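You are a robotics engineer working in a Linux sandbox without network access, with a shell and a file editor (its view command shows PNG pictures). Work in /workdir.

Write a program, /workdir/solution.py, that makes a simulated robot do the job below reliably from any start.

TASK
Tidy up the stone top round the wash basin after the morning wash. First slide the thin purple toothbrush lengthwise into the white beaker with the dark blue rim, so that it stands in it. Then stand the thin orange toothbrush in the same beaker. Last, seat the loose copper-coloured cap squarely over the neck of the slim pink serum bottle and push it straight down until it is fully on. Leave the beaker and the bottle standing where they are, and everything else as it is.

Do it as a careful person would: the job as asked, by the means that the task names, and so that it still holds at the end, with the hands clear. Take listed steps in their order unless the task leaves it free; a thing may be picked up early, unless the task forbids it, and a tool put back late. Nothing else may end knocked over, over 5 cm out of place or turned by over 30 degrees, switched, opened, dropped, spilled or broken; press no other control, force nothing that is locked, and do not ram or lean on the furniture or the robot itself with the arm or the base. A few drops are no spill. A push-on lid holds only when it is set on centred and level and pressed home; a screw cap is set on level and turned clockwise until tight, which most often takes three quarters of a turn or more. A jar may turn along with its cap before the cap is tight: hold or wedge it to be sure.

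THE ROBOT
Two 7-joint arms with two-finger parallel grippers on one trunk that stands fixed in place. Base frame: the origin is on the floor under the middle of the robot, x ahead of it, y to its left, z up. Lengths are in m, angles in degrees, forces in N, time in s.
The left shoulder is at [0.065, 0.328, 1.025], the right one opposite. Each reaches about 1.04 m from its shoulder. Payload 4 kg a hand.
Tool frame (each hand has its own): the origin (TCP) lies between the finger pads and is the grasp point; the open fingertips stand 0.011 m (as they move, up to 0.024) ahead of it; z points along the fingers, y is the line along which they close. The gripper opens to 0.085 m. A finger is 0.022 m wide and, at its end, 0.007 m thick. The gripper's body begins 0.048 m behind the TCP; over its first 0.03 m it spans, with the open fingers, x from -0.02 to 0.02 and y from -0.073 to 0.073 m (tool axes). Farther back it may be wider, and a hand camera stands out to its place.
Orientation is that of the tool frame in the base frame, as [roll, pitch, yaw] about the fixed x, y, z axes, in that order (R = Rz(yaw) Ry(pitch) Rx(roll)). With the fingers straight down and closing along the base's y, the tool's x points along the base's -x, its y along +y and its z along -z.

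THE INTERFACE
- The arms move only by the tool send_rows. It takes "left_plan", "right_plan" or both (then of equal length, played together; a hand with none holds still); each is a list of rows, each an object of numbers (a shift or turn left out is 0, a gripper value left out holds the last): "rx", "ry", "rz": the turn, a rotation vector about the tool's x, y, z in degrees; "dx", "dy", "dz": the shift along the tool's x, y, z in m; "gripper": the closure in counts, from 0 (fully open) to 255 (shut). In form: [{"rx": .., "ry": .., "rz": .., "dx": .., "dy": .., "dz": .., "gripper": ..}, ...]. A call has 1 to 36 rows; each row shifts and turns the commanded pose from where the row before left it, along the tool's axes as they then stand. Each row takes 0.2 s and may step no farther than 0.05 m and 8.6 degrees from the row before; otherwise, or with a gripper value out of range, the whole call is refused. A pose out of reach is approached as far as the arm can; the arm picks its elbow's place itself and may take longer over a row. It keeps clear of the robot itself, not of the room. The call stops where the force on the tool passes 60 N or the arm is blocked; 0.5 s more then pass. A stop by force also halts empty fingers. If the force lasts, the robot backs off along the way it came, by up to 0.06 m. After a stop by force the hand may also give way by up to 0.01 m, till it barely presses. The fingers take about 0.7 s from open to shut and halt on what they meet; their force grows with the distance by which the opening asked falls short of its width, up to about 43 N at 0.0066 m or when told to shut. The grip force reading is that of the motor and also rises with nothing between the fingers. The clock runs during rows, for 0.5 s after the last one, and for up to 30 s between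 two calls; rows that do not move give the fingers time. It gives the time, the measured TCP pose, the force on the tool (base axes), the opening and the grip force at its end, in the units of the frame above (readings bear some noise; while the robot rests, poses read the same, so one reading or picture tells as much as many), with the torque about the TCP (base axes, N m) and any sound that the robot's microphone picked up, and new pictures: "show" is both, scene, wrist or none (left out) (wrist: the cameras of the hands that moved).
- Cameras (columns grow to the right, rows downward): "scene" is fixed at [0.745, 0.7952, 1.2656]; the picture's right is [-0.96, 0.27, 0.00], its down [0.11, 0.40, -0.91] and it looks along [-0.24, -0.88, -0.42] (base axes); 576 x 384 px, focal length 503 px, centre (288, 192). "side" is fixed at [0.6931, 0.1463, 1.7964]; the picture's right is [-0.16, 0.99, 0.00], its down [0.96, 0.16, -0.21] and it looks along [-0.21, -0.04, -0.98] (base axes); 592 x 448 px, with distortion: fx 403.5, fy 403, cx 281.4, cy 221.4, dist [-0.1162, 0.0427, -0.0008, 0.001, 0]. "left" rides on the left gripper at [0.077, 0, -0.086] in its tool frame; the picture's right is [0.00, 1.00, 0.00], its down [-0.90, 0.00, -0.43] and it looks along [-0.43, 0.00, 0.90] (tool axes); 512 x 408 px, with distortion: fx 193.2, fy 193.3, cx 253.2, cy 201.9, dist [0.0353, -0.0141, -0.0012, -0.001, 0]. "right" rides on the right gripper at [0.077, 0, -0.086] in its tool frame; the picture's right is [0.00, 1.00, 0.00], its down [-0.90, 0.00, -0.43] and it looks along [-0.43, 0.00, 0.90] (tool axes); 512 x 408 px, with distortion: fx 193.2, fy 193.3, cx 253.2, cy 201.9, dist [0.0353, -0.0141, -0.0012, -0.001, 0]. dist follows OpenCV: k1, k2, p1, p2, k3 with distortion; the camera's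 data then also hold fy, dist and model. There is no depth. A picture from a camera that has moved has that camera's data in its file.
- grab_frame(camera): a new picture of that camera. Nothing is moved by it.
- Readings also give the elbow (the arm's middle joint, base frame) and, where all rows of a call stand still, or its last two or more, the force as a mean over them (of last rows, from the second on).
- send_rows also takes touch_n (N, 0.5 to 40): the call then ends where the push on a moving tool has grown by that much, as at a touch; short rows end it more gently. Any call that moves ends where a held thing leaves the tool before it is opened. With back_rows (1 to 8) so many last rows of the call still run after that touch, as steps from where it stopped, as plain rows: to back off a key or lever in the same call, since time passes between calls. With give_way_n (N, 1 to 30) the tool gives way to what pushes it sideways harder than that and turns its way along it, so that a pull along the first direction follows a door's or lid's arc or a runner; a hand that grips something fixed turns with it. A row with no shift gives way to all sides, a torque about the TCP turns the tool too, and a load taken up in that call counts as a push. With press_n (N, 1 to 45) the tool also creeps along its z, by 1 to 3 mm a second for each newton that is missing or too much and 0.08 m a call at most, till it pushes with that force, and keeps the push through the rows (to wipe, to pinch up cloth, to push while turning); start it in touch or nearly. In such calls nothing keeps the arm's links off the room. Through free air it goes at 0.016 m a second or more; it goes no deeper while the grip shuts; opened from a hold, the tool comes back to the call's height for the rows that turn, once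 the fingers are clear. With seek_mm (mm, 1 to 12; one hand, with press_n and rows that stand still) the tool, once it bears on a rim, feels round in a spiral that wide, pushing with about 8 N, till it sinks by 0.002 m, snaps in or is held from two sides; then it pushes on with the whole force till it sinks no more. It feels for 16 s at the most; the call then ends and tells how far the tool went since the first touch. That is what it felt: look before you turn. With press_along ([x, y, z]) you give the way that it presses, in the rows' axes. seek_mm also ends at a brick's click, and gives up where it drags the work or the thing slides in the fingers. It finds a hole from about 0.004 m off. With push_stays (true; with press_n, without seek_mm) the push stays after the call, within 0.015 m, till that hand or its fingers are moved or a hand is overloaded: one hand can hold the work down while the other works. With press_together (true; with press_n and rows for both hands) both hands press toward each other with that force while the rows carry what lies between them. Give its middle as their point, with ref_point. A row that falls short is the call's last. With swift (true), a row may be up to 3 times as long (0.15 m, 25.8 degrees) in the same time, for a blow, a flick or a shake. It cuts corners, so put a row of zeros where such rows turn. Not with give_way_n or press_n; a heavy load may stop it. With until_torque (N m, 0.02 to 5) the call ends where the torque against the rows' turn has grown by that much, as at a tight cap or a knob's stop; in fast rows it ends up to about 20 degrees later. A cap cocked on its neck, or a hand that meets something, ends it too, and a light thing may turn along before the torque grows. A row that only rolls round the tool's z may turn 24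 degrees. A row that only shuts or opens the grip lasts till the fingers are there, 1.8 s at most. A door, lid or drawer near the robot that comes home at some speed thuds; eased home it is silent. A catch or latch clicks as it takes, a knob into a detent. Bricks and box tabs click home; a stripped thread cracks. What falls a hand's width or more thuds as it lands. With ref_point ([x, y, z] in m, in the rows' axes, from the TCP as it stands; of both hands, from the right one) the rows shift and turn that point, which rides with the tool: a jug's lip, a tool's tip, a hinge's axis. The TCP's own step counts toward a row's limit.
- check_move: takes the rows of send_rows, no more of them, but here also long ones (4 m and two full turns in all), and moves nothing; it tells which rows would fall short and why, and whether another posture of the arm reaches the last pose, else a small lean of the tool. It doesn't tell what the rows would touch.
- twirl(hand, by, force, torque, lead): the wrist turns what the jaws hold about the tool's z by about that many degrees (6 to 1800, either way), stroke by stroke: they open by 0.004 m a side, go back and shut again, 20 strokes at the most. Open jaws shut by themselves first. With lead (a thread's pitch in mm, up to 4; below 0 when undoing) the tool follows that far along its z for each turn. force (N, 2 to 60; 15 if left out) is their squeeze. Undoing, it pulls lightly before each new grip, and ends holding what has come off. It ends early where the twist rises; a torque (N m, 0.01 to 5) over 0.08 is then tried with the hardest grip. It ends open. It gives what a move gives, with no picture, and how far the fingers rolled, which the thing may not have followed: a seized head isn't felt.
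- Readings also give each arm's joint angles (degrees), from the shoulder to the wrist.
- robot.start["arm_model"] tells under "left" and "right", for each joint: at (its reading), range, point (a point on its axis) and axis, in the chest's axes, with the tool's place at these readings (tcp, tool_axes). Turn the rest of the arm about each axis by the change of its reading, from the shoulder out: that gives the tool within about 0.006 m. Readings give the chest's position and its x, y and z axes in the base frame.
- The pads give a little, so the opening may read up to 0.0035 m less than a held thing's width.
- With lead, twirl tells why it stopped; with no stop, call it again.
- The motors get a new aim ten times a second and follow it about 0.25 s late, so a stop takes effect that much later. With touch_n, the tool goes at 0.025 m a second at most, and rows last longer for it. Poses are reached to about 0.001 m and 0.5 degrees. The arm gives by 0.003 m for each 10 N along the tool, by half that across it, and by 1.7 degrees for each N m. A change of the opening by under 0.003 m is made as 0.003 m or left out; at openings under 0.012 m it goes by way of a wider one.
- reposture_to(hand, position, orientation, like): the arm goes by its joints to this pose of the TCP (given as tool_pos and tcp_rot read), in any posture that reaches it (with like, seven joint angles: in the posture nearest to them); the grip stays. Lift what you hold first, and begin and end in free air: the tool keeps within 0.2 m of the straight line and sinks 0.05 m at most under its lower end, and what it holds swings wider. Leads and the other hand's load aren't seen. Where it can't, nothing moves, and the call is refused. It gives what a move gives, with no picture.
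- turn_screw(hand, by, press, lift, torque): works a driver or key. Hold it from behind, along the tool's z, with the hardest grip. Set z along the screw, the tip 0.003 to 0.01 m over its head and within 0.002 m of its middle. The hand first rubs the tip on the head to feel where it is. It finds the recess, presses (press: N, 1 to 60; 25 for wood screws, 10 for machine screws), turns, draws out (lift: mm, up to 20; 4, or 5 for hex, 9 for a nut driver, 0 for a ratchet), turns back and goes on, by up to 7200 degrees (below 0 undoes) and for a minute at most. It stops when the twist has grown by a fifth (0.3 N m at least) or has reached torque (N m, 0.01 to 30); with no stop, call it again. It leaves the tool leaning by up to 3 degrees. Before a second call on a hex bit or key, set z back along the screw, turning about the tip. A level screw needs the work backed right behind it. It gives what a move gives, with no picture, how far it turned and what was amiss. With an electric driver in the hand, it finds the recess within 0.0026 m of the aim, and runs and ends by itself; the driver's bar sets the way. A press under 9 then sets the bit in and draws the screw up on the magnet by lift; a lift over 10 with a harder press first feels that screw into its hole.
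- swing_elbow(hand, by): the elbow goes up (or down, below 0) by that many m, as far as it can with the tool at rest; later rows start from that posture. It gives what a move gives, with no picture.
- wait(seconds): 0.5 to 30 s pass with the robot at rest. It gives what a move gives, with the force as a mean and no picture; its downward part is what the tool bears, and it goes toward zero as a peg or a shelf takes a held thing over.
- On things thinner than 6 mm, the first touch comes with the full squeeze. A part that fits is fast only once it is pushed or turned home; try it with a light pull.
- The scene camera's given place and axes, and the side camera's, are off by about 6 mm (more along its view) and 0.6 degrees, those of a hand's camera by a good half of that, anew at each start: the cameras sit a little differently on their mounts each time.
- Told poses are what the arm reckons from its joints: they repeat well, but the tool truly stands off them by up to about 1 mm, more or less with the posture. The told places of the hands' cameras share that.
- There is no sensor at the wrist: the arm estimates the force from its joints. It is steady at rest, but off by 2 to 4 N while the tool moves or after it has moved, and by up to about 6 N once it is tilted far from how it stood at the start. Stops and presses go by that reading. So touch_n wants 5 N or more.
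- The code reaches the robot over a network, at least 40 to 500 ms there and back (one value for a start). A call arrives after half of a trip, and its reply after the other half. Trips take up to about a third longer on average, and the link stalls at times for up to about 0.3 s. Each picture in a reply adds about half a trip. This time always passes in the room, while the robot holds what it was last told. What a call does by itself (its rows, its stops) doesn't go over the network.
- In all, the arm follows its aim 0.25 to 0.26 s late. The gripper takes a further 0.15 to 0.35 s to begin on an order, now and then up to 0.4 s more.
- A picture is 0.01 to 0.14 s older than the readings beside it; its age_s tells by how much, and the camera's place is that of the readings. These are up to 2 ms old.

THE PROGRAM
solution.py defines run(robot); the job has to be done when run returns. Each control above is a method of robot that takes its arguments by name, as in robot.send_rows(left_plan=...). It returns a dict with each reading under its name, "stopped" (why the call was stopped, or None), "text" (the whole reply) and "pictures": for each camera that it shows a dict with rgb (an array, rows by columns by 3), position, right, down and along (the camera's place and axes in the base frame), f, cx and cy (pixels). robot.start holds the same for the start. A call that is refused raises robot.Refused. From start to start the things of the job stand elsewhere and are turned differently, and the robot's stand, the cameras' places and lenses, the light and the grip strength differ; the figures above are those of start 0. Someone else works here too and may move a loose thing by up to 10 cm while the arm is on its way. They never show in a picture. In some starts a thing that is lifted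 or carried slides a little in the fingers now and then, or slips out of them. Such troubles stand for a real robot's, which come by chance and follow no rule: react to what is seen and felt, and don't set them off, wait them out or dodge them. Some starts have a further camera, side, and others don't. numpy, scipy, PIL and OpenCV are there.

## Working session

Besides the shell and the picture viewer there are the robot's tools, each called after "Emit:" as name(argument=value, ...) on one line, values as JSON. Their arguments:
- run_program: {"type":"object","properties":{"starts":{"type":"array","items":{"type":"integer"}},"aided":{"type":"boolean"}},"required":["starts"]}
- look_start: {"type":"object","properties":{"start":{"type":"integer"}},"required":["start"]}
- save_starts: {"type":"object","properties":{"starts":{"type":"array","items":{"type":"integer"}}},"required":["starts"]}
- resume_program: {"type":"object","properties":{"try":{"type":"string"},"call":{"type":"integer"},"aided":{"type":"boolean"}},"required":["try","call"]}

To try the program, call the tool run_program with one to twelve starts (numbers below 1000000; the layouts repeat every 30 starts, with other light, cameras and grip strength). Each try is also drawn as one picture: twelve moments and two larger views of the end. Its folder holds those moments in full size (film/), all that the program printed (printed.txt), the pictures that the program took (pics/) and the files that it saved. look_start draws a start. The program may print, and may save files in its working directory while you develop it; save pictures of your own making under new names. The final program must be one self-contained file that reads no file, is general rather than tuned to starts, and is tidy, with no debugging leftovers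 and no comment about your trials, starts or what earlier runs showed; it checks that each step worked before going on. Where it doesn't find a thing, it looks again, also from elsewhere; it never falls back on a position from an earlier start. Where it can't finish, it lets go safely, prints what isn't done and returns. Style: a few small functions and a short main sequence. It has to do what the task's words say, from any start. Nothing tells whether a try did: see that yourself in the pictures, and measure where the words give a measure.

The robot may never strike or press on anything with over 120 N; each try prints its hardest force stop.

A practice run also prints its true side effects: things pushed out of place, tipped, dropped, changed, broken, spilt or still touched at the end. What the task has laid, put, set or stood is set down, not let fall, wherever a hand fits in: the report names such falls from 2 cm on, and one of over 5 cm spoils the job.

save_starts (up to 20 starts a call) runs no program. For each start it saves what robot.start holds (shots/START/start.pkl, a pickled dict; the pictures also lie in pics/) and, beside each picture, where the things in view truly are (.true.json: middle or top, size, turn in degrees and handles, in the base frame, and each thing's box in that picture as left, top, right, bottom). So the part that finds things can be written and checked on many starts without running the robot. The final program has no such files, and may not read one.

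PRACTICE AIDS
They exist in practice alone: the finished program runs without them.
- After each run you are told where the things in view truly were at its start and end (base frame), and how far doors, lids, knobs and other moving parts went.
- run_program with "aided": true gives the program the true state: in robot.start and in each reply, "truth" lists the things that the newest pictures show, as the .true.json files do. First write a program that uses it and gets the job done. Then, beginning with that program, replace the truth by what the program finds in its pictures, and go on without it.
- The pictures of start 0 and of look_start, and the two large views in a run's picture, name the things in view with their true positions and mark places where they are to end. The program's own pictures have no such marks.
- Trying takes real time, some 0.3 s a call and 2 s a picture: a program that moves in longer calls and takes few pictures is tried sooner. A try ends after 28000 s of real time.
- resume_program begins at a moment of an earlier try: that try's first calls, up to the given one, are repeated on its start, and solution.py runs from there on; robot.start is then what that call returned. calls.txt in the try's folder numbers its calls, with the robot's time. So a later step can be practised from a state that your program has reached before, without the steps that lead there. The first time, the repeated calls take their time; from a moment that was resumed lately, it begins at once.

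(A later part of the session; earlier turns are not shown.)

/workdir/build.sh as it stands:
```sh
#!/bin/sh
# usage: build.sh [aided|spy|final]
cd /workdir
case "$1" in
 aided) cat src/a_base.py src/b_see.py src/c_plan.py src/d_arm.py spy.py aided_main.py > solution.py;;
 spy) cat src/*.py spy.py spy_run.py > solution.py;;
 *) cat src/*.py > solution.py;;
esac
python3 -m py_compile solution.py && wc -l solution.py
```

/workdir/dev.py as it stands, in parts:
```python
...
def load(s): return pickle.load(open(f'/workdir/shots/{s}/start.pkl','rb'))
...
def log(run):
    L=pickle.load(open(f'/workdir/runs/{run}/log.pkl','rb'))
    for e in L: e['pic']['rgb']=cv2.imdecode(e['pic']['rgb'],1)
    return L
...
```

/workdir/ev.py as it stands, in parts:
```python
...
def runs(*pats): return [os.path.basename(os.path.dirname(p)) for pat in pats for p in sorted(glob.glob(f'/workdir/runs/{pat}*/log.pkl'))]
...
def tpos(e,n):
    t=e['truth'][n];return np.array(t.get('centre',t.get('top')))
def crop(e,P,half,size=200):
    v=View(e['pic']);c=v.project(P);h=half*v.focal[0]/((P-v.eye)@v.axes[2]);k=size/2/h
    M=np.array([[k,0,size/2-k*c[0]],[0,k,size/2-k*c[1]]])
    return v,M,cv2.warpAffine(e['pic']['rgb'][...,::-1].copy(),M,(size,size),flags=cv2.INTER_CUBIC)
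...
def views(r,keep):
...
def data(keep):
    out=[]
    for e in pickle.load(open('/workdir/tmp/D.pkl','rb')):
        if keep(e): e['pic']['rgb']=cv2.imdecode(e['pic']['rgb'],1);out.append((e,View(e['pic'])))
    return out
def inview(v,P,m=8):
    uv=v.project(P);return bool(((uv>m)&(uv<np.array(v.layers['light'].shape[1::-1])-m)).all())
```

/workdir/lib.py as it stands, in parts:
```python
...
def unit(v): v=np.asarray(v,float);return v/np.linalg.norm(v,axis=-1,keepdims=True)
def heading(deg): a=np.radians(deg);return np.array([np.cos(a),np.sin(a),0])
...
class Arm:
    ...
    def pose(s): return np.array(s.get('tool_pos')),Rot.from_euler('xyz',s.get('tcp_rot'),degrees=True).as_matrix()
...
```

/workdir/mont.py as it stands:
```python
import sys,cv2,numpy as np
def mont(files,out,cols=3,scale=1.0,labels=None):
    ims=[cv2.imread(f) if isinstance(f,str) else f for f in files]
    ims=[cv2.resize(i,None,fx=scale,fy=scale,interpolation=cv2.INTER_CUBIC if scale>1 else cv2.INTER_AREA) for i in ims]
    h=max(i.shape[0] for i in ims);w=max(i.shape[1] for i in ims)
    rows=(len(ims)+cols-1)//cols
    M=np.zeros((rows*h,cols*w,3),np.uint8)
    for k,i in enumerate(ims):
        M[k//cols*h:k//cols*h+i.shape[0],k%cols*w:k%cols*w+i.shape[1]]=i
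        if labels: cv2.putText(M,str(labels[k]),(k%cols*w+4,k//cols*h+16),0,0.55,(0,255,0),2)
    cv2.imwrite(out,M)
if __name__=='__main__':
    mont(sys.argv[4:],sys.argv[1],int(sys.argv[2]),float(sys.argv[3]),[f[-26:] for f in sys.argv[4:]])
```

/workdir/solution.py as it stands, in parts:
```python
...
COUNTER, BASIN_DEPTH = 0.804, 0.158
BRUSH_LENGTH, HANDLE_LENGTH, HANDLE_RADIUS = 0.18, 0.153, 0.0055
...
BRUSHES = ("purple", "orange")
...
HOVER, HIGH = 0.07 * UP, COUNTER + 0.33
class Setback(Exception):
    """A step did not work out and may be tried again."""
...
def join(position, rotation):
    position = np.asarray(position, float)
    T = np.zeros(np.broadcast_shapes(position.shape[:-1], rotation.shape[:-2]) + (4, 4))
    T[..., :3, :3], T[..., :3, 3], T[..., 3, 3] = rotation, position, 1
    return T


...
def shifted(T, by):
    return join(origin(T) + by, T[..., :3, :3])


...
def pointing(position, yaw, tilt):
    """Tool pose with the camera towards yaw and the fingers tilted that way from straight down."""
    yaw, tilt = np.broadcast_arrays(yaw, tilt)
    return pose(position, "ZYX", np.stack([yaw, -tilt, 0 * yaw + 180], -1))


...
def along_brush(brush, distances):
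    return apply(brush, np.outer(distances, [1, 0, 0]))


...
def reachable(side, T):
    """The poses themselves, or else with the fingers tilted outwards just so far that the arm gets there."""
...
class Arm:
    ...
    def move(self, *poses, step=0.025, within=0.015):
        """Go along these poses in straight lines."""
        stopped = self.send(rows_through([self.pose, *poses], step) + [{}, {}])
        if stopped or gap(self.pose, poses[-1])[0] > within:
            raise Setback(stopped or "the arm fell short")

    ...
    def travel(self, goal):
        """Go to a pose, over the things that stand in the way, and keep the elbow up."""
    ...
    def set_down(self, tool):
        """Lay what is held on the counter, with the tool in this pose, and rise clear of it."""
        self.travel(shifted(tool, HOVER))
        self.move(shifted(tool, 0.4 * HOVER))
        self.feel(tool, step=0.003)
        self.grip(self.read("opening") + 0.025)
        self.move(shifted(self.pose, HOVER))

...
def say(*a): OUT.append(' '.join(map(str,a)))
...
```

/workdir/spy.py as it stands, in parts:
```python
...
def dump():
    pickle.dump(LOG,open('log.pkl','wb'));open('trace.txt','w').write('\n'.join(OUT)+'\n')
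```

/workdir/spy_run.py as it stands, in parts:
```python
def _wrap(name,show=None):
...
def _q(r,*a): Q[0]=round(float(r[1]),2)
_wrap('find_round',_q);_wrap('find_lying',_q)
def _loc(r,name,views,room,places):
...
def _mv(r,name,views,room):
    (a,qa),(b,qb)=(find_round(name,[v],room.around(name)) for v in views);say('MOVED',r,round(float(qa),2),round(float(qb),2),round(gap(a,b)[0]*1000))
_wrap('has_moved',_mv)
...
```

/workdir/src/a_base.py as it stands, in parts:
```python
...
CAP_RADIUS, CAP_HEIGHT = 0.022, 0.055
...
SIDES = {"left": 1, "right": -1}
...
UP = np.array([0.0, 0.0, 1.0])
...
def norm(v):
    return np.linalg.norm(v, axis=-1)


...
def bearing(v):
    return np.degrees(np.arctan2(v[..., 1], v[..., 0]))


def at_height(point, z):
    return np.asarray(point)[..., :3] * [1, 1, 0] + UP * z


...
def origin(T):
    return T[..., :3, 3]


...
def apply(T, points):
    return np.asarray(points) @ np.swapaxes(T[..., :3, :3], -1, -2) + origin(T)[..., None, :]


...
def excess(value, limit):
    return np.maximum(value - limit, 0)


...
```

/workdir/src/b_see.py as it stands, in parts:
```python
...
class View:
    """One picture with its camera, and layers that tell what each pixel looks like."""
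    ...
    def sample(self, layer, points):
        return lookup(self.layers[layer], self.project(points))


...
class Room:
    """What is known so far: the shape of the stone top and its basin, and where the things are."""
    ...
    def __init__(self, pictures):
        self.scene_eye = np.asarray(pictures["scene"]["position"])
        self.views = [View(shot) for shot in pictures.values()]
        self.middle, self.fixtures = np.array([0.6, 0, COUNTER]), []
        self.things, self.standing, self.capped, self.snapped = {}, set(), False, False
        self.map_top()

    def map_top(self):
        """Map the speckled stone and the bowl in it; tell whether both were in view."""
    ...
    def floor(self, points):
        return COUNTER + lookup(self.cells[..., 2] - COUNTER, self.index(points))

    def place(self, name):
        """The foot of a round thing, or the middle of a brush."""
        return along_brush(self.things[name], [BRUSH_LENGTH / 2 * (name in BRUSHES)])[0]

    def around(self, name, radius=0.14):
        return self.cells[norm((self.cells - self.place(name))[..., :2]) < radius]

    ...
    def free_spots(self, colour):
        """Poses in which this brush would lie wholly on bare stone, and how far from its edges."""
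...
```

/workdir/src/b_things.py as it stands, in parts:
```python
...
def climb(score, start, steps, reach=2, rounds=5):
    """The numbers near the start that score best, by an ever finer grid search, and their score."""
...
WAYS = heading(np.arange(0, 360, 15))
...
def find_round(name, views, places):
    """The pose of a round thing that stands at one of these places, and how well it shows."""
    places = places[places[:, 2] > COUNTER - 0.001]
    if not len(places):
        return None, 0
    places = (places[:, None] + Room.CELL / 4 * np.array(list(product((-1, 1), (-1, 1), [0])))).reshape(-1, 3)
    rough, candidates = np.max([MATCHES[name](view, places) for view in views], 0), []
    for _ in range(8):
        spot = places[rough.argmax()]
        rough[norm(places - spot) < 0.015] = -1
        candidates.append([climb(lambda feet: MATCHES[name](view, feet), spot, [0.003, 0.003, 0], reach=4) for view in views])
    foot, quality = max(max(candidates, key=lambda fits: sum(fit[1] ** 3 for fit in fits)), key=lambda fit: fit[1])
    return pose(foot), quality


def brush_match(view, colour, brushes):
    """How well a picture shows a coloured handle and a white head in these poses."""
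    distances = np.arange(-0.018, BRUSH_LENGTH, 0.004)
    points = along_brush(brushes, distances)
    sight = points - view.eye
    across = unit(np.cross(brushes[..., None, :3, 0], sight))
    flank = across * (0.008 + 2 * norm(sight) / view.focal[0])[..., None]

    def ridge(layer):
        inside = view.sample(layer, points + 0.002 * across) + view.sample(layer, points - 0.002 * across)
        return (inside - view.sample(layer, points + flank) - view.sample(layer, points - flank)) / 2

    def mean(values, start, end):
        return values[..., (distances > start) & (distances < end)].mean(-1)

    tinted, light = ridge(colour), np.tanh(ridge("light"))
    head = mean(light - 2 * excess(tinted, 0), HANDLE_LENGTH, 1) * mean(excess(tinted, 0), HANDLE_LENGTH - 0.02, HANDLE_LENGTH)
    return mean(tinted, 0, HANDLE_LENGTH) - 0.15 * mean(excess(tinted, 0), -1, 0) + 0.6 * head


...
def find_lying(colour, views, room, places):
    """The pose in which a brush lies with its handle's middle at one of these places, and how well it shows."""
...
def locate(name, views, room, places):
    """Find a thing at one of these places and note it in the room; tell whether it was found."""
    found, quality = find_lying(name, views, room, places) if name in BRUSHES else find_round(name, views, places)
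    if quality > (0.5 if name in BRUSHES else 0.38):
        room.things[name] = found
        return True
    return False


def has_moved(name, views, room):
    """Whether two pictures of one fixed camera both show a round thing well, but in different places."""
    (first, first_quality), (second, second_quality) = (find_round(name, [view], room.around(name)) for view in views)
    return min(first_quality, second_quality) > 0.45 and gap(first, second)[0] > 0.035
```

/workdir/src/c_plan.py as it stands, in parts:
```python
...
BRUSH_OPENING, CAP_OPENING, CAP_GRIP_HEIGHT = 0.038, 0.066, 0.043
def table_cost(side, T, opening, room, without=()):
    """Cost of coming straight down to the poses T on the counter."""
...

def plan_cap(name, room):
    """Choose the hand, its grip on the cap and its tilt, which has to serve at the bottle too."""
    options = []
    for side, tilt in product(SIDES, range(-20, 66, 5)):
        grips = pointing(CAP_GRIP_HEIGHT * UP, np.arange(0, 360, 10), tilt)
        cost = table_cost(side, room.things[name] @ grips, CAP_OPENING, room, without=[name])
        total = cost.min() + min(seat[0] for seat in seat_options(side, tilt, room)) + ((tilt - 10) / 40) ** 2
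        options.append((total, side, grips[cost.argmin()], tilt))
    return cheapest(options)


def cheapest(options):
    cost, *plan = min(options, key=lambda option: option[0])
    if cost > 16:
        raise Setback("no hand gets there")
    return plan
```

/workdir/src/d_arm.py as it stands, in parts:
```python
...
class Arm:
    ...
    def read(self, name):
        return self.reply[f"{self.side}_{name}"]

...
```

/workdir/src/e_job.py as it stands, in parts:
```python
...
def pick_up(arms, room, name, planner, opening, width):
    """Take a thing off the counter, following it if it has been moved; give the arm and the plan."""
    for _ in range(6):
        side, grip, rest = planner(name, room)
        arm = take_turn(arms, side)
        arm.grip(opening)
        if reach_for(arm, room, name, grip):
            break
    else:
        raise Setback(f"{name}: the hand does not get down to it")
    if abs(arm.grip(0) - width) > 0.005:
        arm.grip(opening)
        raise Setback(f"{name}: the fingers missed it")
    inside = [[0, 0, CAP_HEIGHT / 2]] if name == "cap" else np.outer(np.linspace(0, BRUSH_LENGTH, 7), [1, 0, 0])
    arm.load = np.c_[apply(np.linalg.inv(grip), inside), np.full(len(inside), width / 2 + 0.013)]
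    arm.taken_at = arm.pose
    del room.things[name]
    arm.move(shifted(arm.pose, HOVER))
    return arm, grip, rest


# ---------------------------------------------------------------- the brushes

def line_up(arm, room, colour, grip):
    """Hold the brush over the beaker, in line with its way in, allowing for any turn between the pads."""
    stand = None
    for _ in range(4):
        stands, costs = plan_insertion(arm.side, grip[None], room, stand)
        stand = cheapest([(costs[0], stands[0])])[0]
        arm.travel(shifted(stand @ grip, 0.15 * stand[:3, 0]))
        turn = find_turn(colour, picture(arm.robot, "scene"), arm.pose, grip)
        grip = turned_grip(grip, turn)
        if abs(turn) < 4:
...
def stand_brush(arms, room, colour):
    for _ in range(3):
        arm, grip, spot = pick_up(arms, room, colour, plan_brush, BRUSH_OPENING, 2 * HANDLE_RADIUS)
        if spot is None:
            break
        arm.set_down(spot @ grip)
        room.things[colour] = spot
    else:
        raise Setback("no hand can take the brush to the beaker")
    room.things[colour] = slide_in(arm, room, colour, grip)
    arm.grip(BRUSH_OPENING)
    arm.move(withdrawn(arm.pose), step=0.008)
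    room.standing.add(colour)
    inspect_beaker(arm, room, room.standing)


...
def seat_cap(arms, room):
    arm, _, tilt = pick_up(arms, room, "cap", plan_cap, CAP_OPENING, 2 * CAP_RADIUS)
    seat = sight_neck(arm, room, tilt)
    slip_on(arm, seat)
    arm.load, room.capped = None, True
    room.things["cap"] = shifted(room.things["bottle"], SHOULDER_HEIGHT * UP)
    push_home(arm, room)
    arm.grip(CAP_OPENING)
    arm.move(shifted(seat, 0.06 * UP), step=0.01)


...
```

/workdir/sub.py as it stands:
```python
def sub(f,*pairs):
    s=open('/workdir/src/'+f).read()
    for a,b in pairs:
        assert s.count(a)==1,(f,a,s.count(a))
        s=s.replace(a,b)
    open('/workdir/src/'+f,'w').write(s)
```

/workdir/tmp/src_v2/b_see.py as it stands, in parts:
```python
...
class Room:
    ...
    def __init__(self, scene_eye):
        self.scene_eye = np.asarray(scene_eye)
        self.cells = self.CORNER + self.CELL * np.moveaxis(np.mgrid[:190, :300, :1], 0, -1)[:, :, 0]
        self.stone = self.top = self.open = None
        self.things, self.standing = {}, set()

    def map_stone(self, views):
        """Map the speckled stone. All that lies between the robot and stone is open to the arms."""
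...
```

View /workdir/tmp/a.png

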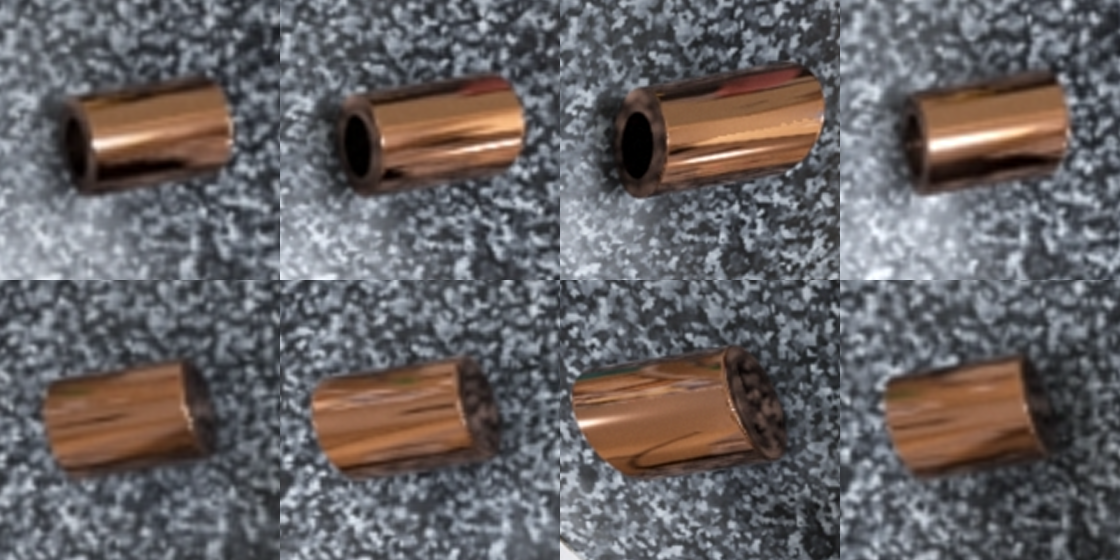

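```bash
cd /workdir; cp -r src tmp/src_v4
python3 - <<'E'
from sub import sub
sub('b_things.py',
('''def brush_match(view, colour, brushes):''','''def side_match(view, caps):
    """How well a picture shows the copper outline of a cap that lies in these poses."""
    eye = apply(np.linalg.inv(caps), [view.eye])
    facing = np.stack([eye[..., 2] < 0, eye[..., 2] > CAP_HEIGHT])
    flanks = heading(bearing(eye) + np.degrees(np.arccos(CAP_RADIUS / norm(eye[..., :2]))) * np.repeat([-1, 1], 5))
    mouth, crown = CAP_RADIUS * heading(bearing(eye) + 180 * facing + np.linspace(-55, 55, 5))
    edge = np.concatenate([CAP_RADIUS * flanks + np.outer(np.tile(np.linspace(0.1, 0.9, 5), 2), CAP_HEIGHT * UP),
                           mouth, crown + CAP_HEIGHT * UP], -2)
    outward = 0.003 * np.concatenate([flanks, 0 * mouth - UP, 0 * crown + UP], -2)
    return np.tanh(view.sample("copper", apply(caps, edge - outward)) - view.sample("copper", apply(caps, edge + outward))).mean(-1)


def mouth_match(view, cap):
    """Above 0 if the cap's end at this pose's origin shows as a black hole in a rim, below 0 if it shows shut."""
    rim, hole = (view.sample("light", apply(cap, radius * WAYS)) for radius in (0.0185, 0.008))
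    return excess(cap[:3, 2] @ unit(origin(cap) - view.eye), 0.25) * (np.tanh(rim - hole).mean() - 0.3)


def find_fallen_cap(views, room, places):
    """The pose of a cap that may stand, lie or be upside down at one of these places, and how well it shows."""
    def poses(numbers):
        middle = at_height(numbers, 0) + UP * (room.floor(numbers) + CAP_RADIUS)[..., None]
        return pose(middle, "ZY", numbers[..., [2, 2]] * [1, 0] + [0, 90]) @ pose(-CAP_HEIGHT / 2 * UP)

    cap, quality = find_round("cap", views, places)
    starts = (at_height(places, 0)[:, None] + np.outer(np.arange(0, 180, 30), UP)).reshape(-1, 3)
    start = starts[sum(excess(side_match(view, poses(starts)), 0) ** 2 for view in views).argmax()]
    numbers, lying = max((climb(lambda numbers: side_match(view, poses(numbers)), start, [0.004, 0.004, 8], reach=3)
                          for view in views), key=lambda fit: fit[1])
    return poses(numbers), lying, cap, quality


def brush_match(view, colour, brushes):'''))
E
cat > tmp/c1.py <<'E'
exec(open('ev.py').read())
room=Room(dev.load(7)['pictures']);print(room.map_top())
for r in ('021_start7','022_start7'):
    for e in dev.log(r):
        if 'cap' not in e['truth']: continue
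        v=View(e['pic']);P=tpos(e,'cap');t=time.time()
        f,q,u,uq=find_fallen_cap([v],room,room.cells[norm((room.cells-P)[...,:2])<0.14])
        g=f@pose(CAP_HEIGHT*UP,'x',180)
        print(r,f'{q:.2f} up {uq:.2f}',(apply(f,[[0,0,.0275]])[0]-P)*1000,round(float(bearing(f[:3,2]))),f'mouth {mouth_match(v,f):.2f} other {mouth_match(v,g):.2f}',round(time.time()-t,2))
import collections
D=data(lambda e:e['cam'] in SIDES and 'cap' in e['truth'] and e['truth']['cap']['centre'][2]<0.835 and e['tag'].startswith(('look_again:cap','survey')))
print(len(D))
room.cells=Room.GRID;R=[]
for e,v in D[::3]:
    P=tpos(e,'cap')
    if not inview(v,P,25): continue
    f,q,u,uq=find_fallen_cap([v],room,room.cells[norm((room.cells-P)[...,:2])<0.06])
    R.append((e['tag'][:4]=='look',q,uq,mouth_match(v,u@pose(CAP_HEIGHT*UP,'x',180))))
R=np.array(R);np.set_printoptions(precision=2)
for k in (0,1):
    X=R[R[:,0]==k];print(k,len(X),'lying',np.percentile(X[:,1],[0,10,50,90,100]),'up',np.percentile(X[:,2],[0,10,50,90,100]),'diff',np.percentile(X[:,2]-X[:,1],[0,10,50,90,100]),'mouth',np.percentile(X[:,3],[0,10,50,90,100]))
E
ls -la tmp/D.pkl runs/*/log.pkl | awk '{print $5,$9}' | tr '\n' ' ' | cut -c1-1500; python3 tmp/c1.py
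```

```text
22512797 runs/003_start0/log.pkl 8424906 runs/005_start1/log.pkl 11928118 runs/005_start4/log.pkl 17012840 runs/006_start1/log.pkl 18153371 runs/006_start2/log.pkl 10276636 runs/006_start4/log.pkl 2386239 runs/007_start4/log.pkl 24929174 runs/008_start0/log.pkl 25799551 runs/008_start13/log.pkl 24516792 runs/008_start16/log.pkl 25663658 runs/008_start19/log.pkl 12751245 runs/008_start21/log.pkl 21700336 runs/008_start23/log.pkl 22422219 runs/008_start24/log.pkl 26986082 runs/008_start27/log.pkl 22025233 runs/008_start3/log.pkl 32145532 runs/008_start4/log.pkl 8780377 runs/008_start5/log.pkl 15343243 runs/008_start9/log.pkl 9983161 runs/009_start0/log.pkl 9904757 runs/009_start1/log.pkl 16081331 runs/010_start10/log.pkl 9041767 runs/010_start11/log.pkl 8194862 runs/010_start12/log.pkl 8856884 runs/010_start13/log.pkl 9170867 runs/010_start14/log.pkl 11878450 runs/010_start2/log.pkl 9138191 runs/010_start4/log.pkl 9946581 runs/010_start5/log.pkl 8722883 runs/010_start6/log.pkl 20566999 runs/010_start7/log.pkl 8517638 runs/010_start8/log.pkl 8213462 runs/010_start9/log.pkl 8556822 runs/011_start15/log.pkl 19871502 runs/011_start16/log.pkl 15782496 runs/011_start17/log.pkl 9094884 runs/011_start18/log.pkl 8298156 runs/011_start19/log.pkl 12419785 runs/011_start20/log.pkl 10313559 runs/011_start21/log.pkl 22248816 runs/011_start22/log.pkl 8172696 runs/011_start23/log.pkl 29040291 runs/011_start24/log.pkl 12304837 runs/011_start25/log.pkl 9002118 runs/011_start26/log.pkl 11269933 r
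True
021_start7 0.68 up 0.41 [2.  1.8 0. ] 100 mouth -0.00 other -0.00 0.17
021_start7 0.74 up 0.44 [2.5 0.8 0. ] 100 mouth -0.00 other -0.00 0.13
021_start7 0.73 up 0.44 [2.7 0.8 0. ] 101 mouth -0.00 other -0.00 0.16
021_start7 0.76 up 0.48 [0.5 0.8 0. ] 100 mouth -0.00 other -0.00 0.16
021_start7 0.76 up 0.39 [2.2 0.5 0. ] 99 mouth -0.00 other -0.00 0.16
021_start7 0.75 up 0.48 [2.5 0.3 0. ] 100 mouth -0.00 other -0.00 0.16
022_start7 0.62 up 0.43 [ 2.2 -1.2  0. ] 100 mouth -0.00 other 0.02 0.16
022_start7 0.70 up 0.43 [ 2.2 -1.2  0. ] 100 mouth -0.00 other 0.08 0.17
022_start7 0.74 up 0.45 [2.5 0.3 0. ] 100 mouth -0.00 other 0.11 0.16
022_start7 0.63 up 0.46 [ 2.7 -0.2  0. ] 99 mouth -0.00 other 0.00 0.16
022_start7 0.64 up 0.45 [0.7 4.  0. ] 101 mouth -0.00 other -0.00 0.15
022_start7 0.71 up 0.43 [1.2 3.  0. ] 101 mouth -0.02 other -0.00 0.16
022_start7 0.75 up 0.39 [2. 2. 0.] 102 mouth -0.04 other -0.00 0.15
022_start7 0.69 up 0.44 [1.  3.5 0. ] 100 mouth -0.00 other -0.00 0.16ls: cannot access 'tmp/D.pkl': No such file or directory
Traceback (most recent call last):
  File "/workdir/tmp/c1.py", line 11, in <module>
    D=data(lambda e:e['cam'] in SIDES and 'cap' in e['truth'] and e['truth']['cap']['centre'][2]<0.835 and e['tag'].startswith(('look_again:cap','survey')))
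  File "<string>", line 32, in data
FileNotFoundError: [Errno 2] No such file or directory: '/workdir/tmp/D.pkl'
```

```bash
cd /workdir; python3 - <<'E'
s=open('tmp/c1.py').read()
s=s.replace("D=data(lambda e:e['cam'] in SIDES and 'cap' in e['truth'] and e['truth']['cap']['centre'][2]<0.835 and e['tag'].startswith(('look_again:cap','survey')))","D=[x for r in runs('013','015','020','011','010') for x in views(r,lambda e:e['cam'] in SIDES and 'cap' in e['truth'] and e['truth']['cap']['centre'][2]<0.835 and e['truth']['cap'].get('tilt',0)<5 and e['tag'].startswith(('look_again:cap','survey')))]")
s=s.replace("for r in ('021_start7','022_start7'):","for r in ():").replace("D[::3]","D")
open('tmp/c1.py','w').write(s)
E
python3 tmp/c1.py
```

```text
True
336
0 238 lying [0.24 0.37 0.43 0.55 0.61] up [0.22 0.4  0.56 0.68 0.75] diff [-0.1  -0.03  0.11  0.28  0.39] mouth [-0.31 -0.25 -0.09  0.    0.12]
1 77 lying [0.34 0.37 0.4  0.46 0.52] up [0.57 0.63 0.74 0.76 0.76] diff [0.11 0.15 0.35 0.38 0.42] mouth [-0.45 -0.25  0.07  0.28  0.42]
```

```bash
cd /workdir; python3 - <<'E'
from sub import sub
sub('b_things.py',
('''for radius in (0.0185, 0.008))
    return excess(cap[:3, 2] @ unit(origin(cap) - view.eye), 0.25) * (np.tanh(rim - hole).mean() - 0.3)
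''','''for radius in (0.0185, 0.011))
    return excess(cap[:3, 2] @ unit(origin(cap) - view.eye), 0.25) * (np.tanh(2 * np.percentile(rim - hole, 30)) - 0.2)
'''),
('''    return poses(numbers), lying, cap, quality
''','''    if lying > quality:
        cap, quality = poses(numbers), lying
    last = room.things.get("cap", pose())[:3, 2]
    ways = (cap, cap @ pose(CAP_HEIGHT * UP, "x", 180))
    return max(ways, key=lambda way: sum(mouth_match(view, way) for view in views) + 0.015 * way[:3, 2] @ last), quality
'''),
('''    found, quality = find_lying(name, views, room, places) if name in BRUSHES else find_round(name, views, places)
''','''    if name in BRUSHES:
        found, quality = find_lying(name, views, room, places)
    elif name == "cap" and room.cap_lifted and not room.capped:
        found, quality = find_fallen_cap(views, room, places)
    else:
        found, quality = find_round(name, views, places[places[:, 2] > COUNTER - 0.001])
'''),
('''    places = places[places[:, 2] > COUNTER - 0.001]
    if not len(places):
        return None, 0
    places = (places''','''    if not len(places):
        return None, 0
    places = (places'''),
('''(find_round(name, [view], room.around(name)) for view in views)''','''(find_round(name, [view], at_height(room.around(name), COUNTER)) for view in views)'''))
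sub('b_see.py',('''        self.things, self.standing, self.capped, self.snapped = {}, set(), False, False
''','''        self.things, self.standing = {}, set()
        self.cap_lifted = self.capped = self.snapped = False
'''))
sub('c_plan.py',
('''def plan_cap(name, room):
    """Choose the hand, its grip on the cap and its tilt, which has to serve at the bottle too."""
    options = []
''','''def plan_cap(name, room):
    """Choose the hand and its grip on the cap, whose tilt has to serve at the bottle too."""
    if room.things[name][2, 2] < 0.5 or room.place(name)[2] < COUNTER - 0.03:
        return plan_righting(room)
    options = []
'''),
('''        options.append((total, side, grips[cost.argmin()], tilt))
    return cheapest(options)
''','''        options.append((total, side, grips[cost.argmin()], None))
    return cheapest(options)


def plan_righting(room):
    """Choose hand and grip for a fallen cap, and a place to stand it up, or else to lay it with its mouth away from the robot."""
    cap, (spots, margin) = room.things["cap"], room.free_spots("cap")
    places = np.unique(np.round(along_brush(spots[margin > 0.04], [BRUSH_LENGTH / 2])[:, 0], 3), axis=0)
    places = at_height(places[np.argsort(norm(places - room.place("bottle")))[:24]], COUNTER + CAP_HEIGHT / 2)
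    yaw, tilt = np.array(list(product(range(0, 360, 15), range(-180, 180, 15)))).T
    way, turn = np.array(list(product(range(0, 360, 15), (0, 90, -90)))).T
    grips = pointing(CAP_HEIGHT / 2 * UP + 0.005 * cap[2, :3], yaw, tilt)
    options = []
    for side in SIDES:
        pick = table_cost(side, cap @ grips, CAP_OPENING, room, ["cap"]) + 100 * np.abs(grips[:, :3, 1] @ cap[2, :3])
        for k in np.argsort(pick)[:12]:
            T = pointing(places[:, None], way, tilt[k] + turn)
            cost = (table_cost(side, T, CAP_OPENING, room, ["cap"]) + 7 * (turn != 0)
                    - 3 * np.sign(turn) * (heading(way) @ heading(bearing(room.middle))))
            options.append((pick[k] + cost.min(), side, grips[k], T.reshape(-1, 4, 4)[cost.argmin()] @ np.linalg.inv(grips[k])))
    return cheapest(options)
'''))
sub('e_job.py',
('''    """Take a thing off the counter, following it if it has been moved; give the arm and the plan."""
    for _ in range(6):
        side, grip, rest = planner(name, room)
''','''    """Lift a thing off the counter, following it if it has been moved; give the arm and the plan."""
    for _ in range(6):
        side, grip, spot = planner(name, room)
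'''),
('''    arm.taken_at = arm.pose
    del room.things[name]
    arm.move(shifted(arm.pose, HOVER))
    return arm, grip, rest
''','''    arm.taken_at = arm.pose
    room.cap_lifted |= name == "cap"
    del room.things[name]
    arm.move(shifted(arm.pose, HOVER))
    return arm, grip, spot


def take(arms, room, name, planner, opening, width):
    """Get a thing into a grip that serves for the job, if need be after setting it down in a handier pose."""
    for _ in range(4):
        arm, grip, spot = pick_up(arms, room, name, planner, opening, width)
        if spot is None:
            return arm, grip
        arm.set_down(spot @ grip)
        room.things[name] = spot
    raise Setback(f"{name}: no hand gets a grip that serves")
'''),
('''    for _ in range(3):
        arm, grip, spot = pick_up(arms, room, colour, plan_brush, BRUSH_OPENING, 2 * HANDLE_RADIUS)
        if spot is None:
            break
        arm.set_down(spot @ grip)
        room.things[colour] = spot
    else:
        raise Setback("no hand can take the brush to the beaker")
''','''    arm, grip = take(arms, room, colour, plan_brush, BRUSH_OPENING, 2 * HANDLE_RADIUS)
'''),
('''    arm, _, tilt = pick_up(arms, room, "cap", plan_cap, CAP_OPENING, 2 * CAP_RADIUS)
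    seat = sight_neck(arm, room, tilt)
''','''    arm, grip = take(arms, room, "cap", plan_cap, CAP_OPENING, 2 * CAP_RADIUS)
    seat = sight_neck(arm, room, tilt=np.degrees(np.arcsin(grip[2, 0])))
'''))
s=open('spy_run.py').read()
s=s.replace("_wrap('find_round',_q);","_wrap('find_round',_q);_wrap('find_fallen_cap',lambda r,views,*a:(_q(r),say('FALLEN',np.round(r[0][:3,2],2),'mouth',[np.round(sum(mouth_match(v,w) for v in views),2).item() for w in (r[0],r[0]@pose(CAP_HEIGHT*UP,'x',180))],'true',TR.get('cap',{}).get('yaw'),TR.get('cap',{}).get('tilt'))));")
s=s.replace("find_round(name,[v],room.around(name))","find_round(name,[v],at_height(room.around(name),COUNTER))")
open('spy_run.py','w').write(s)
E
cat > dropcap.py <<'E'

BRUSHES_=BRUSHES;DROPS=[1,1]
_sn=sight_neck
def stand_brush(*a): pass
_ib=inspect_beaker
def inspect_beaker(*a): pass
def sight_neck(arm,room,tilt):
    if DROPS:
        DROPS.pop();rng=np.random.default_rng(int(abs(room.middle[1])*1e6)+len(DROPS)+SEED)
        p=origin(arm.pose);p=p+rng.uniform(0,0.5)*(room.place('bottle')-p)*[1,1,0]+UP*rng.uniform(0,0.08)
        arm.travel(reachable(arm.side,join(p,(arm.pose@pose(axes='x',angles=rng.uniform(15,30)*rng.choice([-1,1])))[:3,:3])));arm.grip(0.08);HELD[0]='cap'
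        raise Setback('dev drop')
    return _sn(arm,room,tilt)
SEED=0
E
./build.sh spy; cat dropcap.py >> solution.py
```

```text
1199 solution.py
```

Emit:
run_program(starts=[7,2,24,19], aided=true)

```text
start 7: the program ran to its end; ended at 572 s after 150 calls; force stops 0; side effects: pink serum/cap tipped; pink serum/cap on the floor; picture: runs/023_start7/film.png
truly, at the start (base frame, m): toothbrush middle [0.571, -0.052, 0.812], turned -104.0 degrees; white beaker top [0.858, 0.201, 0.808], turned -167.0 degrees; toothbrush middle [0.518, -0.348, 0.812], turned -79.0 degrees; serum bottle middle [0.863, 0.044, 0.871], turned 161.0 degrees; serum cap middle [0.666, 0.2, 0.831], turned -90.0 degrees
truly, at the end (base frame, m): toothbrush middle [0.571, -0.052, 0.812], turned -104.0 degrees; white beaker top [0.858, 0.201, 0.808], turned -167.0 degrees; toothbrush middle [0.518, -0.348, 0.812], turned -79.0 degrees; serum bottle middle [0.863, 0.044, 0.871], turned 161.0 degrees
truly, parts that move: switch box cover turns from 0 (shut) to 120 (open) degrees: -0 at the start, -0 to -0 on the way, -0 at the end; basin tap lever turns from 0 (shut) to 25 (open) degrees: -0 at the start, -0 to -0 on the way, -0 at the end; vanity left door turns from 0 (shut) to 100 (open) degrees: 0 at the start, 0 to 0 on the way, 0 at the end
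Setback: dev drop
Setback: it slipped out of the fingers
Setback: cap: no longer in view
Setback: the cap is not in view
Setback: no hand gets there
Setback: the cap is not in view
Setback: the cap is not in view
Setback: the cap is not in view
Setback: the cap is not in view
Setback: the bottle is not in view
Not done: purple brush into the beaker, orange brush into the beaker, cap onto the bottle, last check

start 2: the program ran to its end; ended at 1538 s after 538 calls; force stops 0; side effects: none; picture: runs/023_start2/film.png
truly, at the start (base frame, m): toothbrush middle [0.452, 0.435, 0.812], turned -47.0 degrees; white beaker top [0.493, 0.784, 0.808], turned 165.0 degrees; toothbrush middle [0.561, 0.274, 0.812], turned 133.0 degrees; serum bottle middle [0.417, 0.607, 0.871], turned -23.0 degrees; serum cap middle [0.368, 0.678, 0.831], turned -45.0 degrees; toothbrush beaker middle [0.493, 0.784, 0.857], turned 165.0 degrees
truly, at the end (base frame, m): toothbrush middle [0.452, 0.435, 0.812], turned -47.0 degrees; white beaker top [0.493, 0.784, 0.808], turned 165.0 degrees; toothbrush middle [0.561, 0.274, 0.812], turned 133.0 degrees; serum bottle middle [0.417, 0.607, 0.871], turned -23.0 degrees
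truly, parts that move: switch box cover turns from 0 (shut) to 120 (open) degrees: -0 at the start, -0 to -0 on the way, -0 at the end; basin tap lever turns from 0 (shut) to 25 (open) degrees: -0 at the start, -0 to -0 on the way, -0 at the end
Setback: dev drop
Setback: cap: no hand gets a grip that serves
Setback: cap: no hand gets a grip that serves
Setback: cap: the hand does not get down to it
Setback: cap: the hand does not get down to it
Setback: cap: the hand does not get down to it
Setback: cap: the hand does not get down to it
Setback: cap: the hand does not get down to it
Setback: cap: the hand does not get down to it
Setback: cap: the hand does not get down to it
Not done: purple brush into the beaker, orange brush into the beaker, cap onto the bottle, last check

start 24: the program ran to its end; ended at 1053 s after 501 calls; force stops 0; side effects: none; picture: runs/023_start24/film.png
truly, at the start (base frame, m): toothbrush middle [0.273, -0.518, 0.812], turned 54.0 degrees; white beaker top [0.766, -0.418, 0.808], turned -161.0 degrees; toothbrush middle [0.18, -0.725, 0.812], turned -128.0 degrees; serum bottle middle [0.569, -0.439, 0.871], turned -23.0 degrees; serum cap middle [0.643, -0.404, 0.831], turned -135.0 degrees; basin tap lever middle [0.641, -0.828, 0.9], turned to -0.0 degrees (shut 0.0, open 25.0); toothbrush beaker middle [0.766, -0.418, 0.857], turned -161.0 degrees
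truly, at the end (base frame, m): toothbrush middle [0.273, -0.518, 0.812], turned 54.0 degrees; white beaker top [0.765, -0.417, 0.808], turned -161.0 degrees; toothbrush middle [0.18, -0.725, 0.812], turned -128.0 degrees; serum bottle middle [0.569, -0.439, 0.871], turned -24.0 degrees; serum cap middle [0.569, -0.439, 0.937], turned 170.0 degrees
truly, parts that move: basin tap lever turns from 0 (shut) to 25 (open) degrees: -0 at the start, -0 to -0 on the way, -0 at the end; switch box cover turns from 0 (shut) to 120 (open) degrees: -0 at the start, -0 to -0 on the way, -0 at the end; vanity left door turns from 0 (shut) to 100 (open) degrees: 0 at the start, 0 to 0 on the way, 0 at the end
Setback: dev drop
solution.py:448: RuntimeWarning: invalid value encountered in arccos
  flanks = heading(bearing(eye) + np.degrees(np.arccos(CAP_RADIUS / norm(eye[..., :2]))) * np.repeat([-1, 1], 5))
Setback: cap: the hand does not get down to it
Setback: dev drop
Setback: cap: the hand does not get down to it
Setback: cap: the hand does not get down to it
Setback: cap: the hand does not get down to it
Setback: cap: the hand does not get down to it
Not done: purple brush into the beaker, orange brush into the beaker

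start 19: the program ran to its end; ended at 1124 s after 362 calls; force stops 0; side effects: none; picture: runs/023_start19/film.png
truly, at the start (base frame, m): toothbrush middle [0.565, 0.007, 0.812], turned -178.0 degrees; white beaker top [0.834, 0.239, 0.808], turned 72.0 degrees; toothbrush middle [0.592, -0.418, 0.812], turned 136.0 degrees; serum bottle middle [0.728, 0.282, 0.871], turned -74.0 degrees; serum cap middle [0.658, 0.25, 0.831], turned -90.0 degrees
truly, at the end (base frame, m): toothbrush middle [0.565, 0.007, 0.812], turned -178.0 degrees; white beaker top [0.834, 0.239, 0.808], turned 72.0 degrees; toothbrush middle [0.592, -0.418, 0.812], turned 136.0 degrees; serum bottle middle [0.728, 0.282, 0.871], turned -74.0 degrees
truly, parts that move: switch box cover turns from 0 (shut) to 120 (open) degrees: -0 at the start, -0 to -0 on the way, -0 at the end; basin tap lever turns from 0 (shut) to 25 (open) degrees: -0 at the start, -0 to -0 on the way, -0 at the end
Setback: dev drop
Setback: no hand gets there
Setback: dev drop
Setback: cap: the hand does not get down to it
Setback: cap: the hand does not get down to it
Setback: cap: the hand does not get down to it
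Setback: cap: the hand does not get down to it
Setback: cap: the hand does not get down to it
Setback: cap: the hand does not get down to it
Setback: cap: the hand does not get down to it
Not done: purple brush into the beaker, orange brush into the beaker, cap onto the bottle, last check
```

```bash
cd /workdir; ls -la runs/023*/log.pkl | awk '{print $5,$9}'; for s in 2 24 19 7; do echo == $s; grep -E "FALLEN|LOCATE cap|SETBACK|PICKED|COST|CHANGE cap" runs/023_start$s/trace.txt | sed -n '/dev drop/,$p' | head -24 | cut -c1-140; done
```

```text
37838503 runs/023_start19/log.pkl
48767049 runs/023_start2/log.pkl
64594174 runs/023_start24/log.pkl
22898870 runs/023_start7/log.pkl
== 2
SETBACK seat_cap dev drop
FALLEN [0.63 0.78 0.  ] mouth [0.15, 0.0] true -32.0 90
LOCATE cap 5 True q 0.63 [0.394 0.718 0.826] [-14.1 -16.9]
COST 5.8 left
FALLEN [0.52 0.86 0.  ] mouth [0.0, 0.0] true -32.0 90
LOCATE cap 1 True q 0.69 [0.394 0.712 0.826] [-14.4 -23.1]
FALLEN [0.51 0.86 0.  ] mouth [0.0, 0.0] true -32.0 90
LOCATE cap 1 True q 0.67 [0.395 0.713 0.826] [-13.5 -22.2]
PICKED cap left relay
COST 2.9 left
FALLEN [-1. -0. -0.] mouth [0.04, 0.0] true 89.0 90
LOCATE cap 1 True q 0.7 [0.366 0.725 0.826] [27.   1.2]
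FALLEN [-1.   -0.03 -0.  ] mouth [0.16, 0.0] true 89.0 90
LOCATE cap 1 True q 0.66 [0.365 0.726 0.826] [26.  2.]
PICKED cap left relay
COST 0.2 left
FALLEN [ 0. -0. -1.] mouth [0.54, 0.0] true 176.0 0
LOCATE cap 1 True q 0.65 [0.821 0.268 0.859] [-0.4 -0.9]
COST 4.5 left
FALLEN [0. 0. 1.] mouth [0.0, -0.04] true 176.0 0
LOCATE cap 1 True q 0.7 [0.823 0.266 0.804] [ 1.9 -3. ]
COST 0.2 left
FALLEN [ 0. -0. -1.] mouth [0.54, 0.0] true 176.0 0
LOCATE cap 1 True q 0.64 [0.822 0.268 0.859] [ 0.5 -1.4]
== 24
SETBACK seat_cap dev drop
FALLEN [ 0. -0. -1.] mouth [0.28, 0.0] true 175.0 180
LOCATE cap 5 True q 0.63 [ 0.617 -0.306  0.859] [3.7 1.1]
COST 9.5 right
FALLEN [ 0. -0. -1.] mouth [0.48, 0.0] true 175.0 180
LOCATE cap 1 True q 0.66 [ 0.613 -0.309  0.859] [ 0.4 -1.7]
FALLEN [ 0. -0. -1.] mouth [0.07, 0.0] true 175.0 180
LOCATE cap 1 True q 0.63 [ 0.612 -0.305  0.859] [-0.9  2. ]
PICKED cap right relay
COST 3.5 right
FALLEN [0.71 0.71 0.  ] mouth [0.03, 0.0] true -45.0 90
LOCATE cap 1 True q 0.72 [ 0.688 -0.554  0.826] [-19.4 -20.4]
COST 4.2 right
FALLEN [0.72 0.69 0.  ] mouth [0.15, 0.0] true -45.0 90
LOCATE cap 1 True q 0.72 [ 0.686 -0.555  0.826] [-20.8 -21.4]
FALLEN [0.71 0.71 0.  ] mouth [0.36, 0.0] true -45.0 90
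LOCATE cap 1 True q 0.59 [ 0.686 -0.555  0.826] [-21.4 -21.2]
PICKED cap right relay
COST 0.6 right
FALLEN [-0.49  0.87  0.  ] mouth [0.0, 0.0] true 30.0 90
LOCATE cap 1 True q 0.75 [ 0.61  -0.326  0.826] [ 14.5 -24.4]
FALLEN [-0.51  0.86  0.  ] mouth [0.0, 0.0] true 30.0 90
LOCATE cap 1 True q 0.73 [ 0.609 -0.326  0.826] [ 14.2 -24.4]
PICKED cap right relay
== 19
SETBACK seat_cap dev drop
FALLEN [-0.31 -0.95 -0.  ] mouth [0.0, -0.59] true -69.0 0
LOCATE cap 5 True q 0.62 [0.693 0.307 0.826] [13.  32.2]
COST 25.9 left
SETBACK pick_up no hand gets there
FALLEN [0. 0. 1.] mouth [0.0, -0.27] true -69.0 0
LOCATE cap 5 True q 0.61 [0.683 0.275 0.804] [2.9 0.3]
COST 1.5 left
FALLEN [0. 0. 1.] mouth [0.0, -0.75] true -69.0 0
LOCATE cap 1 True q 0.75 [0.683 0.277 0.804] [2.6 1.8]
FALLEN [0. 0. 1.] mouth [0.0, -0.63] true -69.0 0
LOCATE cap 1 True q 0.68 [0.681 0.275 0.804] [1.2 0.3]
PICKED cap left None
SETBACK seat_cap dev drop
FALLEN [0.03 1.   0.  ] mouth [0.63, 0.0] true -3.0 90
LOCATE cap 5 True q 0.7 [0.673 0.096 0.826] [  1. -24.]
COST 1.6 left
FALLEN [0.06 1.   0.  ] mouth [0.0, 0.0] true -3.0 90
LOCATE cap 1 True q 0.75 [0.67  0.093 0.826] [ -1.7 -26.9]
FALLEN [0.03 1.   0.  ] mouth [0.0, 0.0] true -3.0 90
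LOCATE cap 1 True q 0.75 [0.671 0.092 0.826] [ -1.5 -28. ]
PICKED cap left relay
COST 0.4 left
FALLEN [ 0. -0. -1.] mouth [0.38, 0.0] true -88.0 0
== 7
SETBACK seat_cap dev drop
FALLEN [-0.63 -0.78 -0.  ] mouth [0.0, -0.06] true -41.0 90
LOCATE cap 5 True q 0.67 [0.682 0.147 0.826] [19.1 25.4]
COST 0.4 right
FALLEN [-0.64 -0.77 -0.  ] mouth [0.0, 0.0] true -41.0 90
LOCATE cap 1 True q 0.76 [0.681 0.144 0.826] [18.5 22.5]
FALLEN [-0.66 -0.75 -0.  ] mouth [0.0, 0.0] true -41.0 90
LOCATE cap 1 True q 0.69 [0.683 0.143 0.826] [20.  21.3]
PICKED cap right relay
SETBACK seat_cap it slipped out of the fingers
FALLEN [ 0. -0. -1.] mouth [0.76, 0.0] true 15.0 180
LOCATE cap 5 True q 0.71 [0.678 0.007 0.859] [1.  4.6]
COST 4.3 right
FALLEN [ 0. -0. -1.] mouth [0.02, 0.0] true 15.0 180
LOCATE cap 1 True q 0.6 [0.679 0.006 0.859] [1.7 3.6]
FALLEN [ 0. -0. -1.] mouth [0.56, 0.0] true 15.0 180
LOCATE cap 1 True q 0.7 [0.679 0.001 0.859] [ 1.9 -1.1]
PICKED cap right relay
COST 0.6 right
FALLEN [0. 0. 1.] mouth [0.0, -0.23] true -105.0 90
LOCATE cap 1 False q 0.3  
SETBACK pick_up cap: no longer in view
FALLEN [0. 0. 1.] mouth [0.0, -1.39] true -105.0 90
LOCATE cap 5 False q 0.37  
```

```bash
cd /workdir; cat > tmp/c2.py <<'E'
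exec(open('ev.py').read())
import pickle
out=[];lab=[];keep=[]
for r in runs('023'):
    V=views(r,lambda e:e['cam'] in SIDES and 'cap' in e['truth'] and e['truth']['cap']['t']==e['t'] and e['tag'].startswith(('look_again:cap','survey')))
    seen=set()
    for e,v in V:
        t=e['truth']['cap'];P=tpos(e,'cap')
        if not inview(v,P,20): continue
        key=(t['tilt'],tuple(np.round(P,2)),tuple(np.round(v.eye*25)))
        if key in seen: continue
        seen.add(key);q=dict(e);q['pic']=dict(e['pic'],rgb=cv2.imencode('.png',e['pic']['rgb'])[1],position=v.eye);keep.append(q)
        if t['tilt'] in (0,180): out.append((t['tilt'],e['tag'][:4],r[4:],crop(e,P+0.027*UP,0.04,130)[2]))
pickle.dump(keep,open('tmp/C.pkl','wb'));print(len(keep))
sel=[]
for k in ((0,'look'),(0,'surv'),(180,'look'),(180,'surv')):
    X=[o for o in out if o[:2]==k];print(k,len(X));sel+=[X[i*len(X)//10] for i in range(10)]
mont([o[3] for o in sel],'tmp/a.png',10,1,[f'{o[0]} {o[2][5:]}' for o in sel])
E
python3 tmp/c2.py
```

```text
118
(0, 'look') 31
(0, 'surv') 17
(180, 'look') 16
(180, 'surv') 14
```

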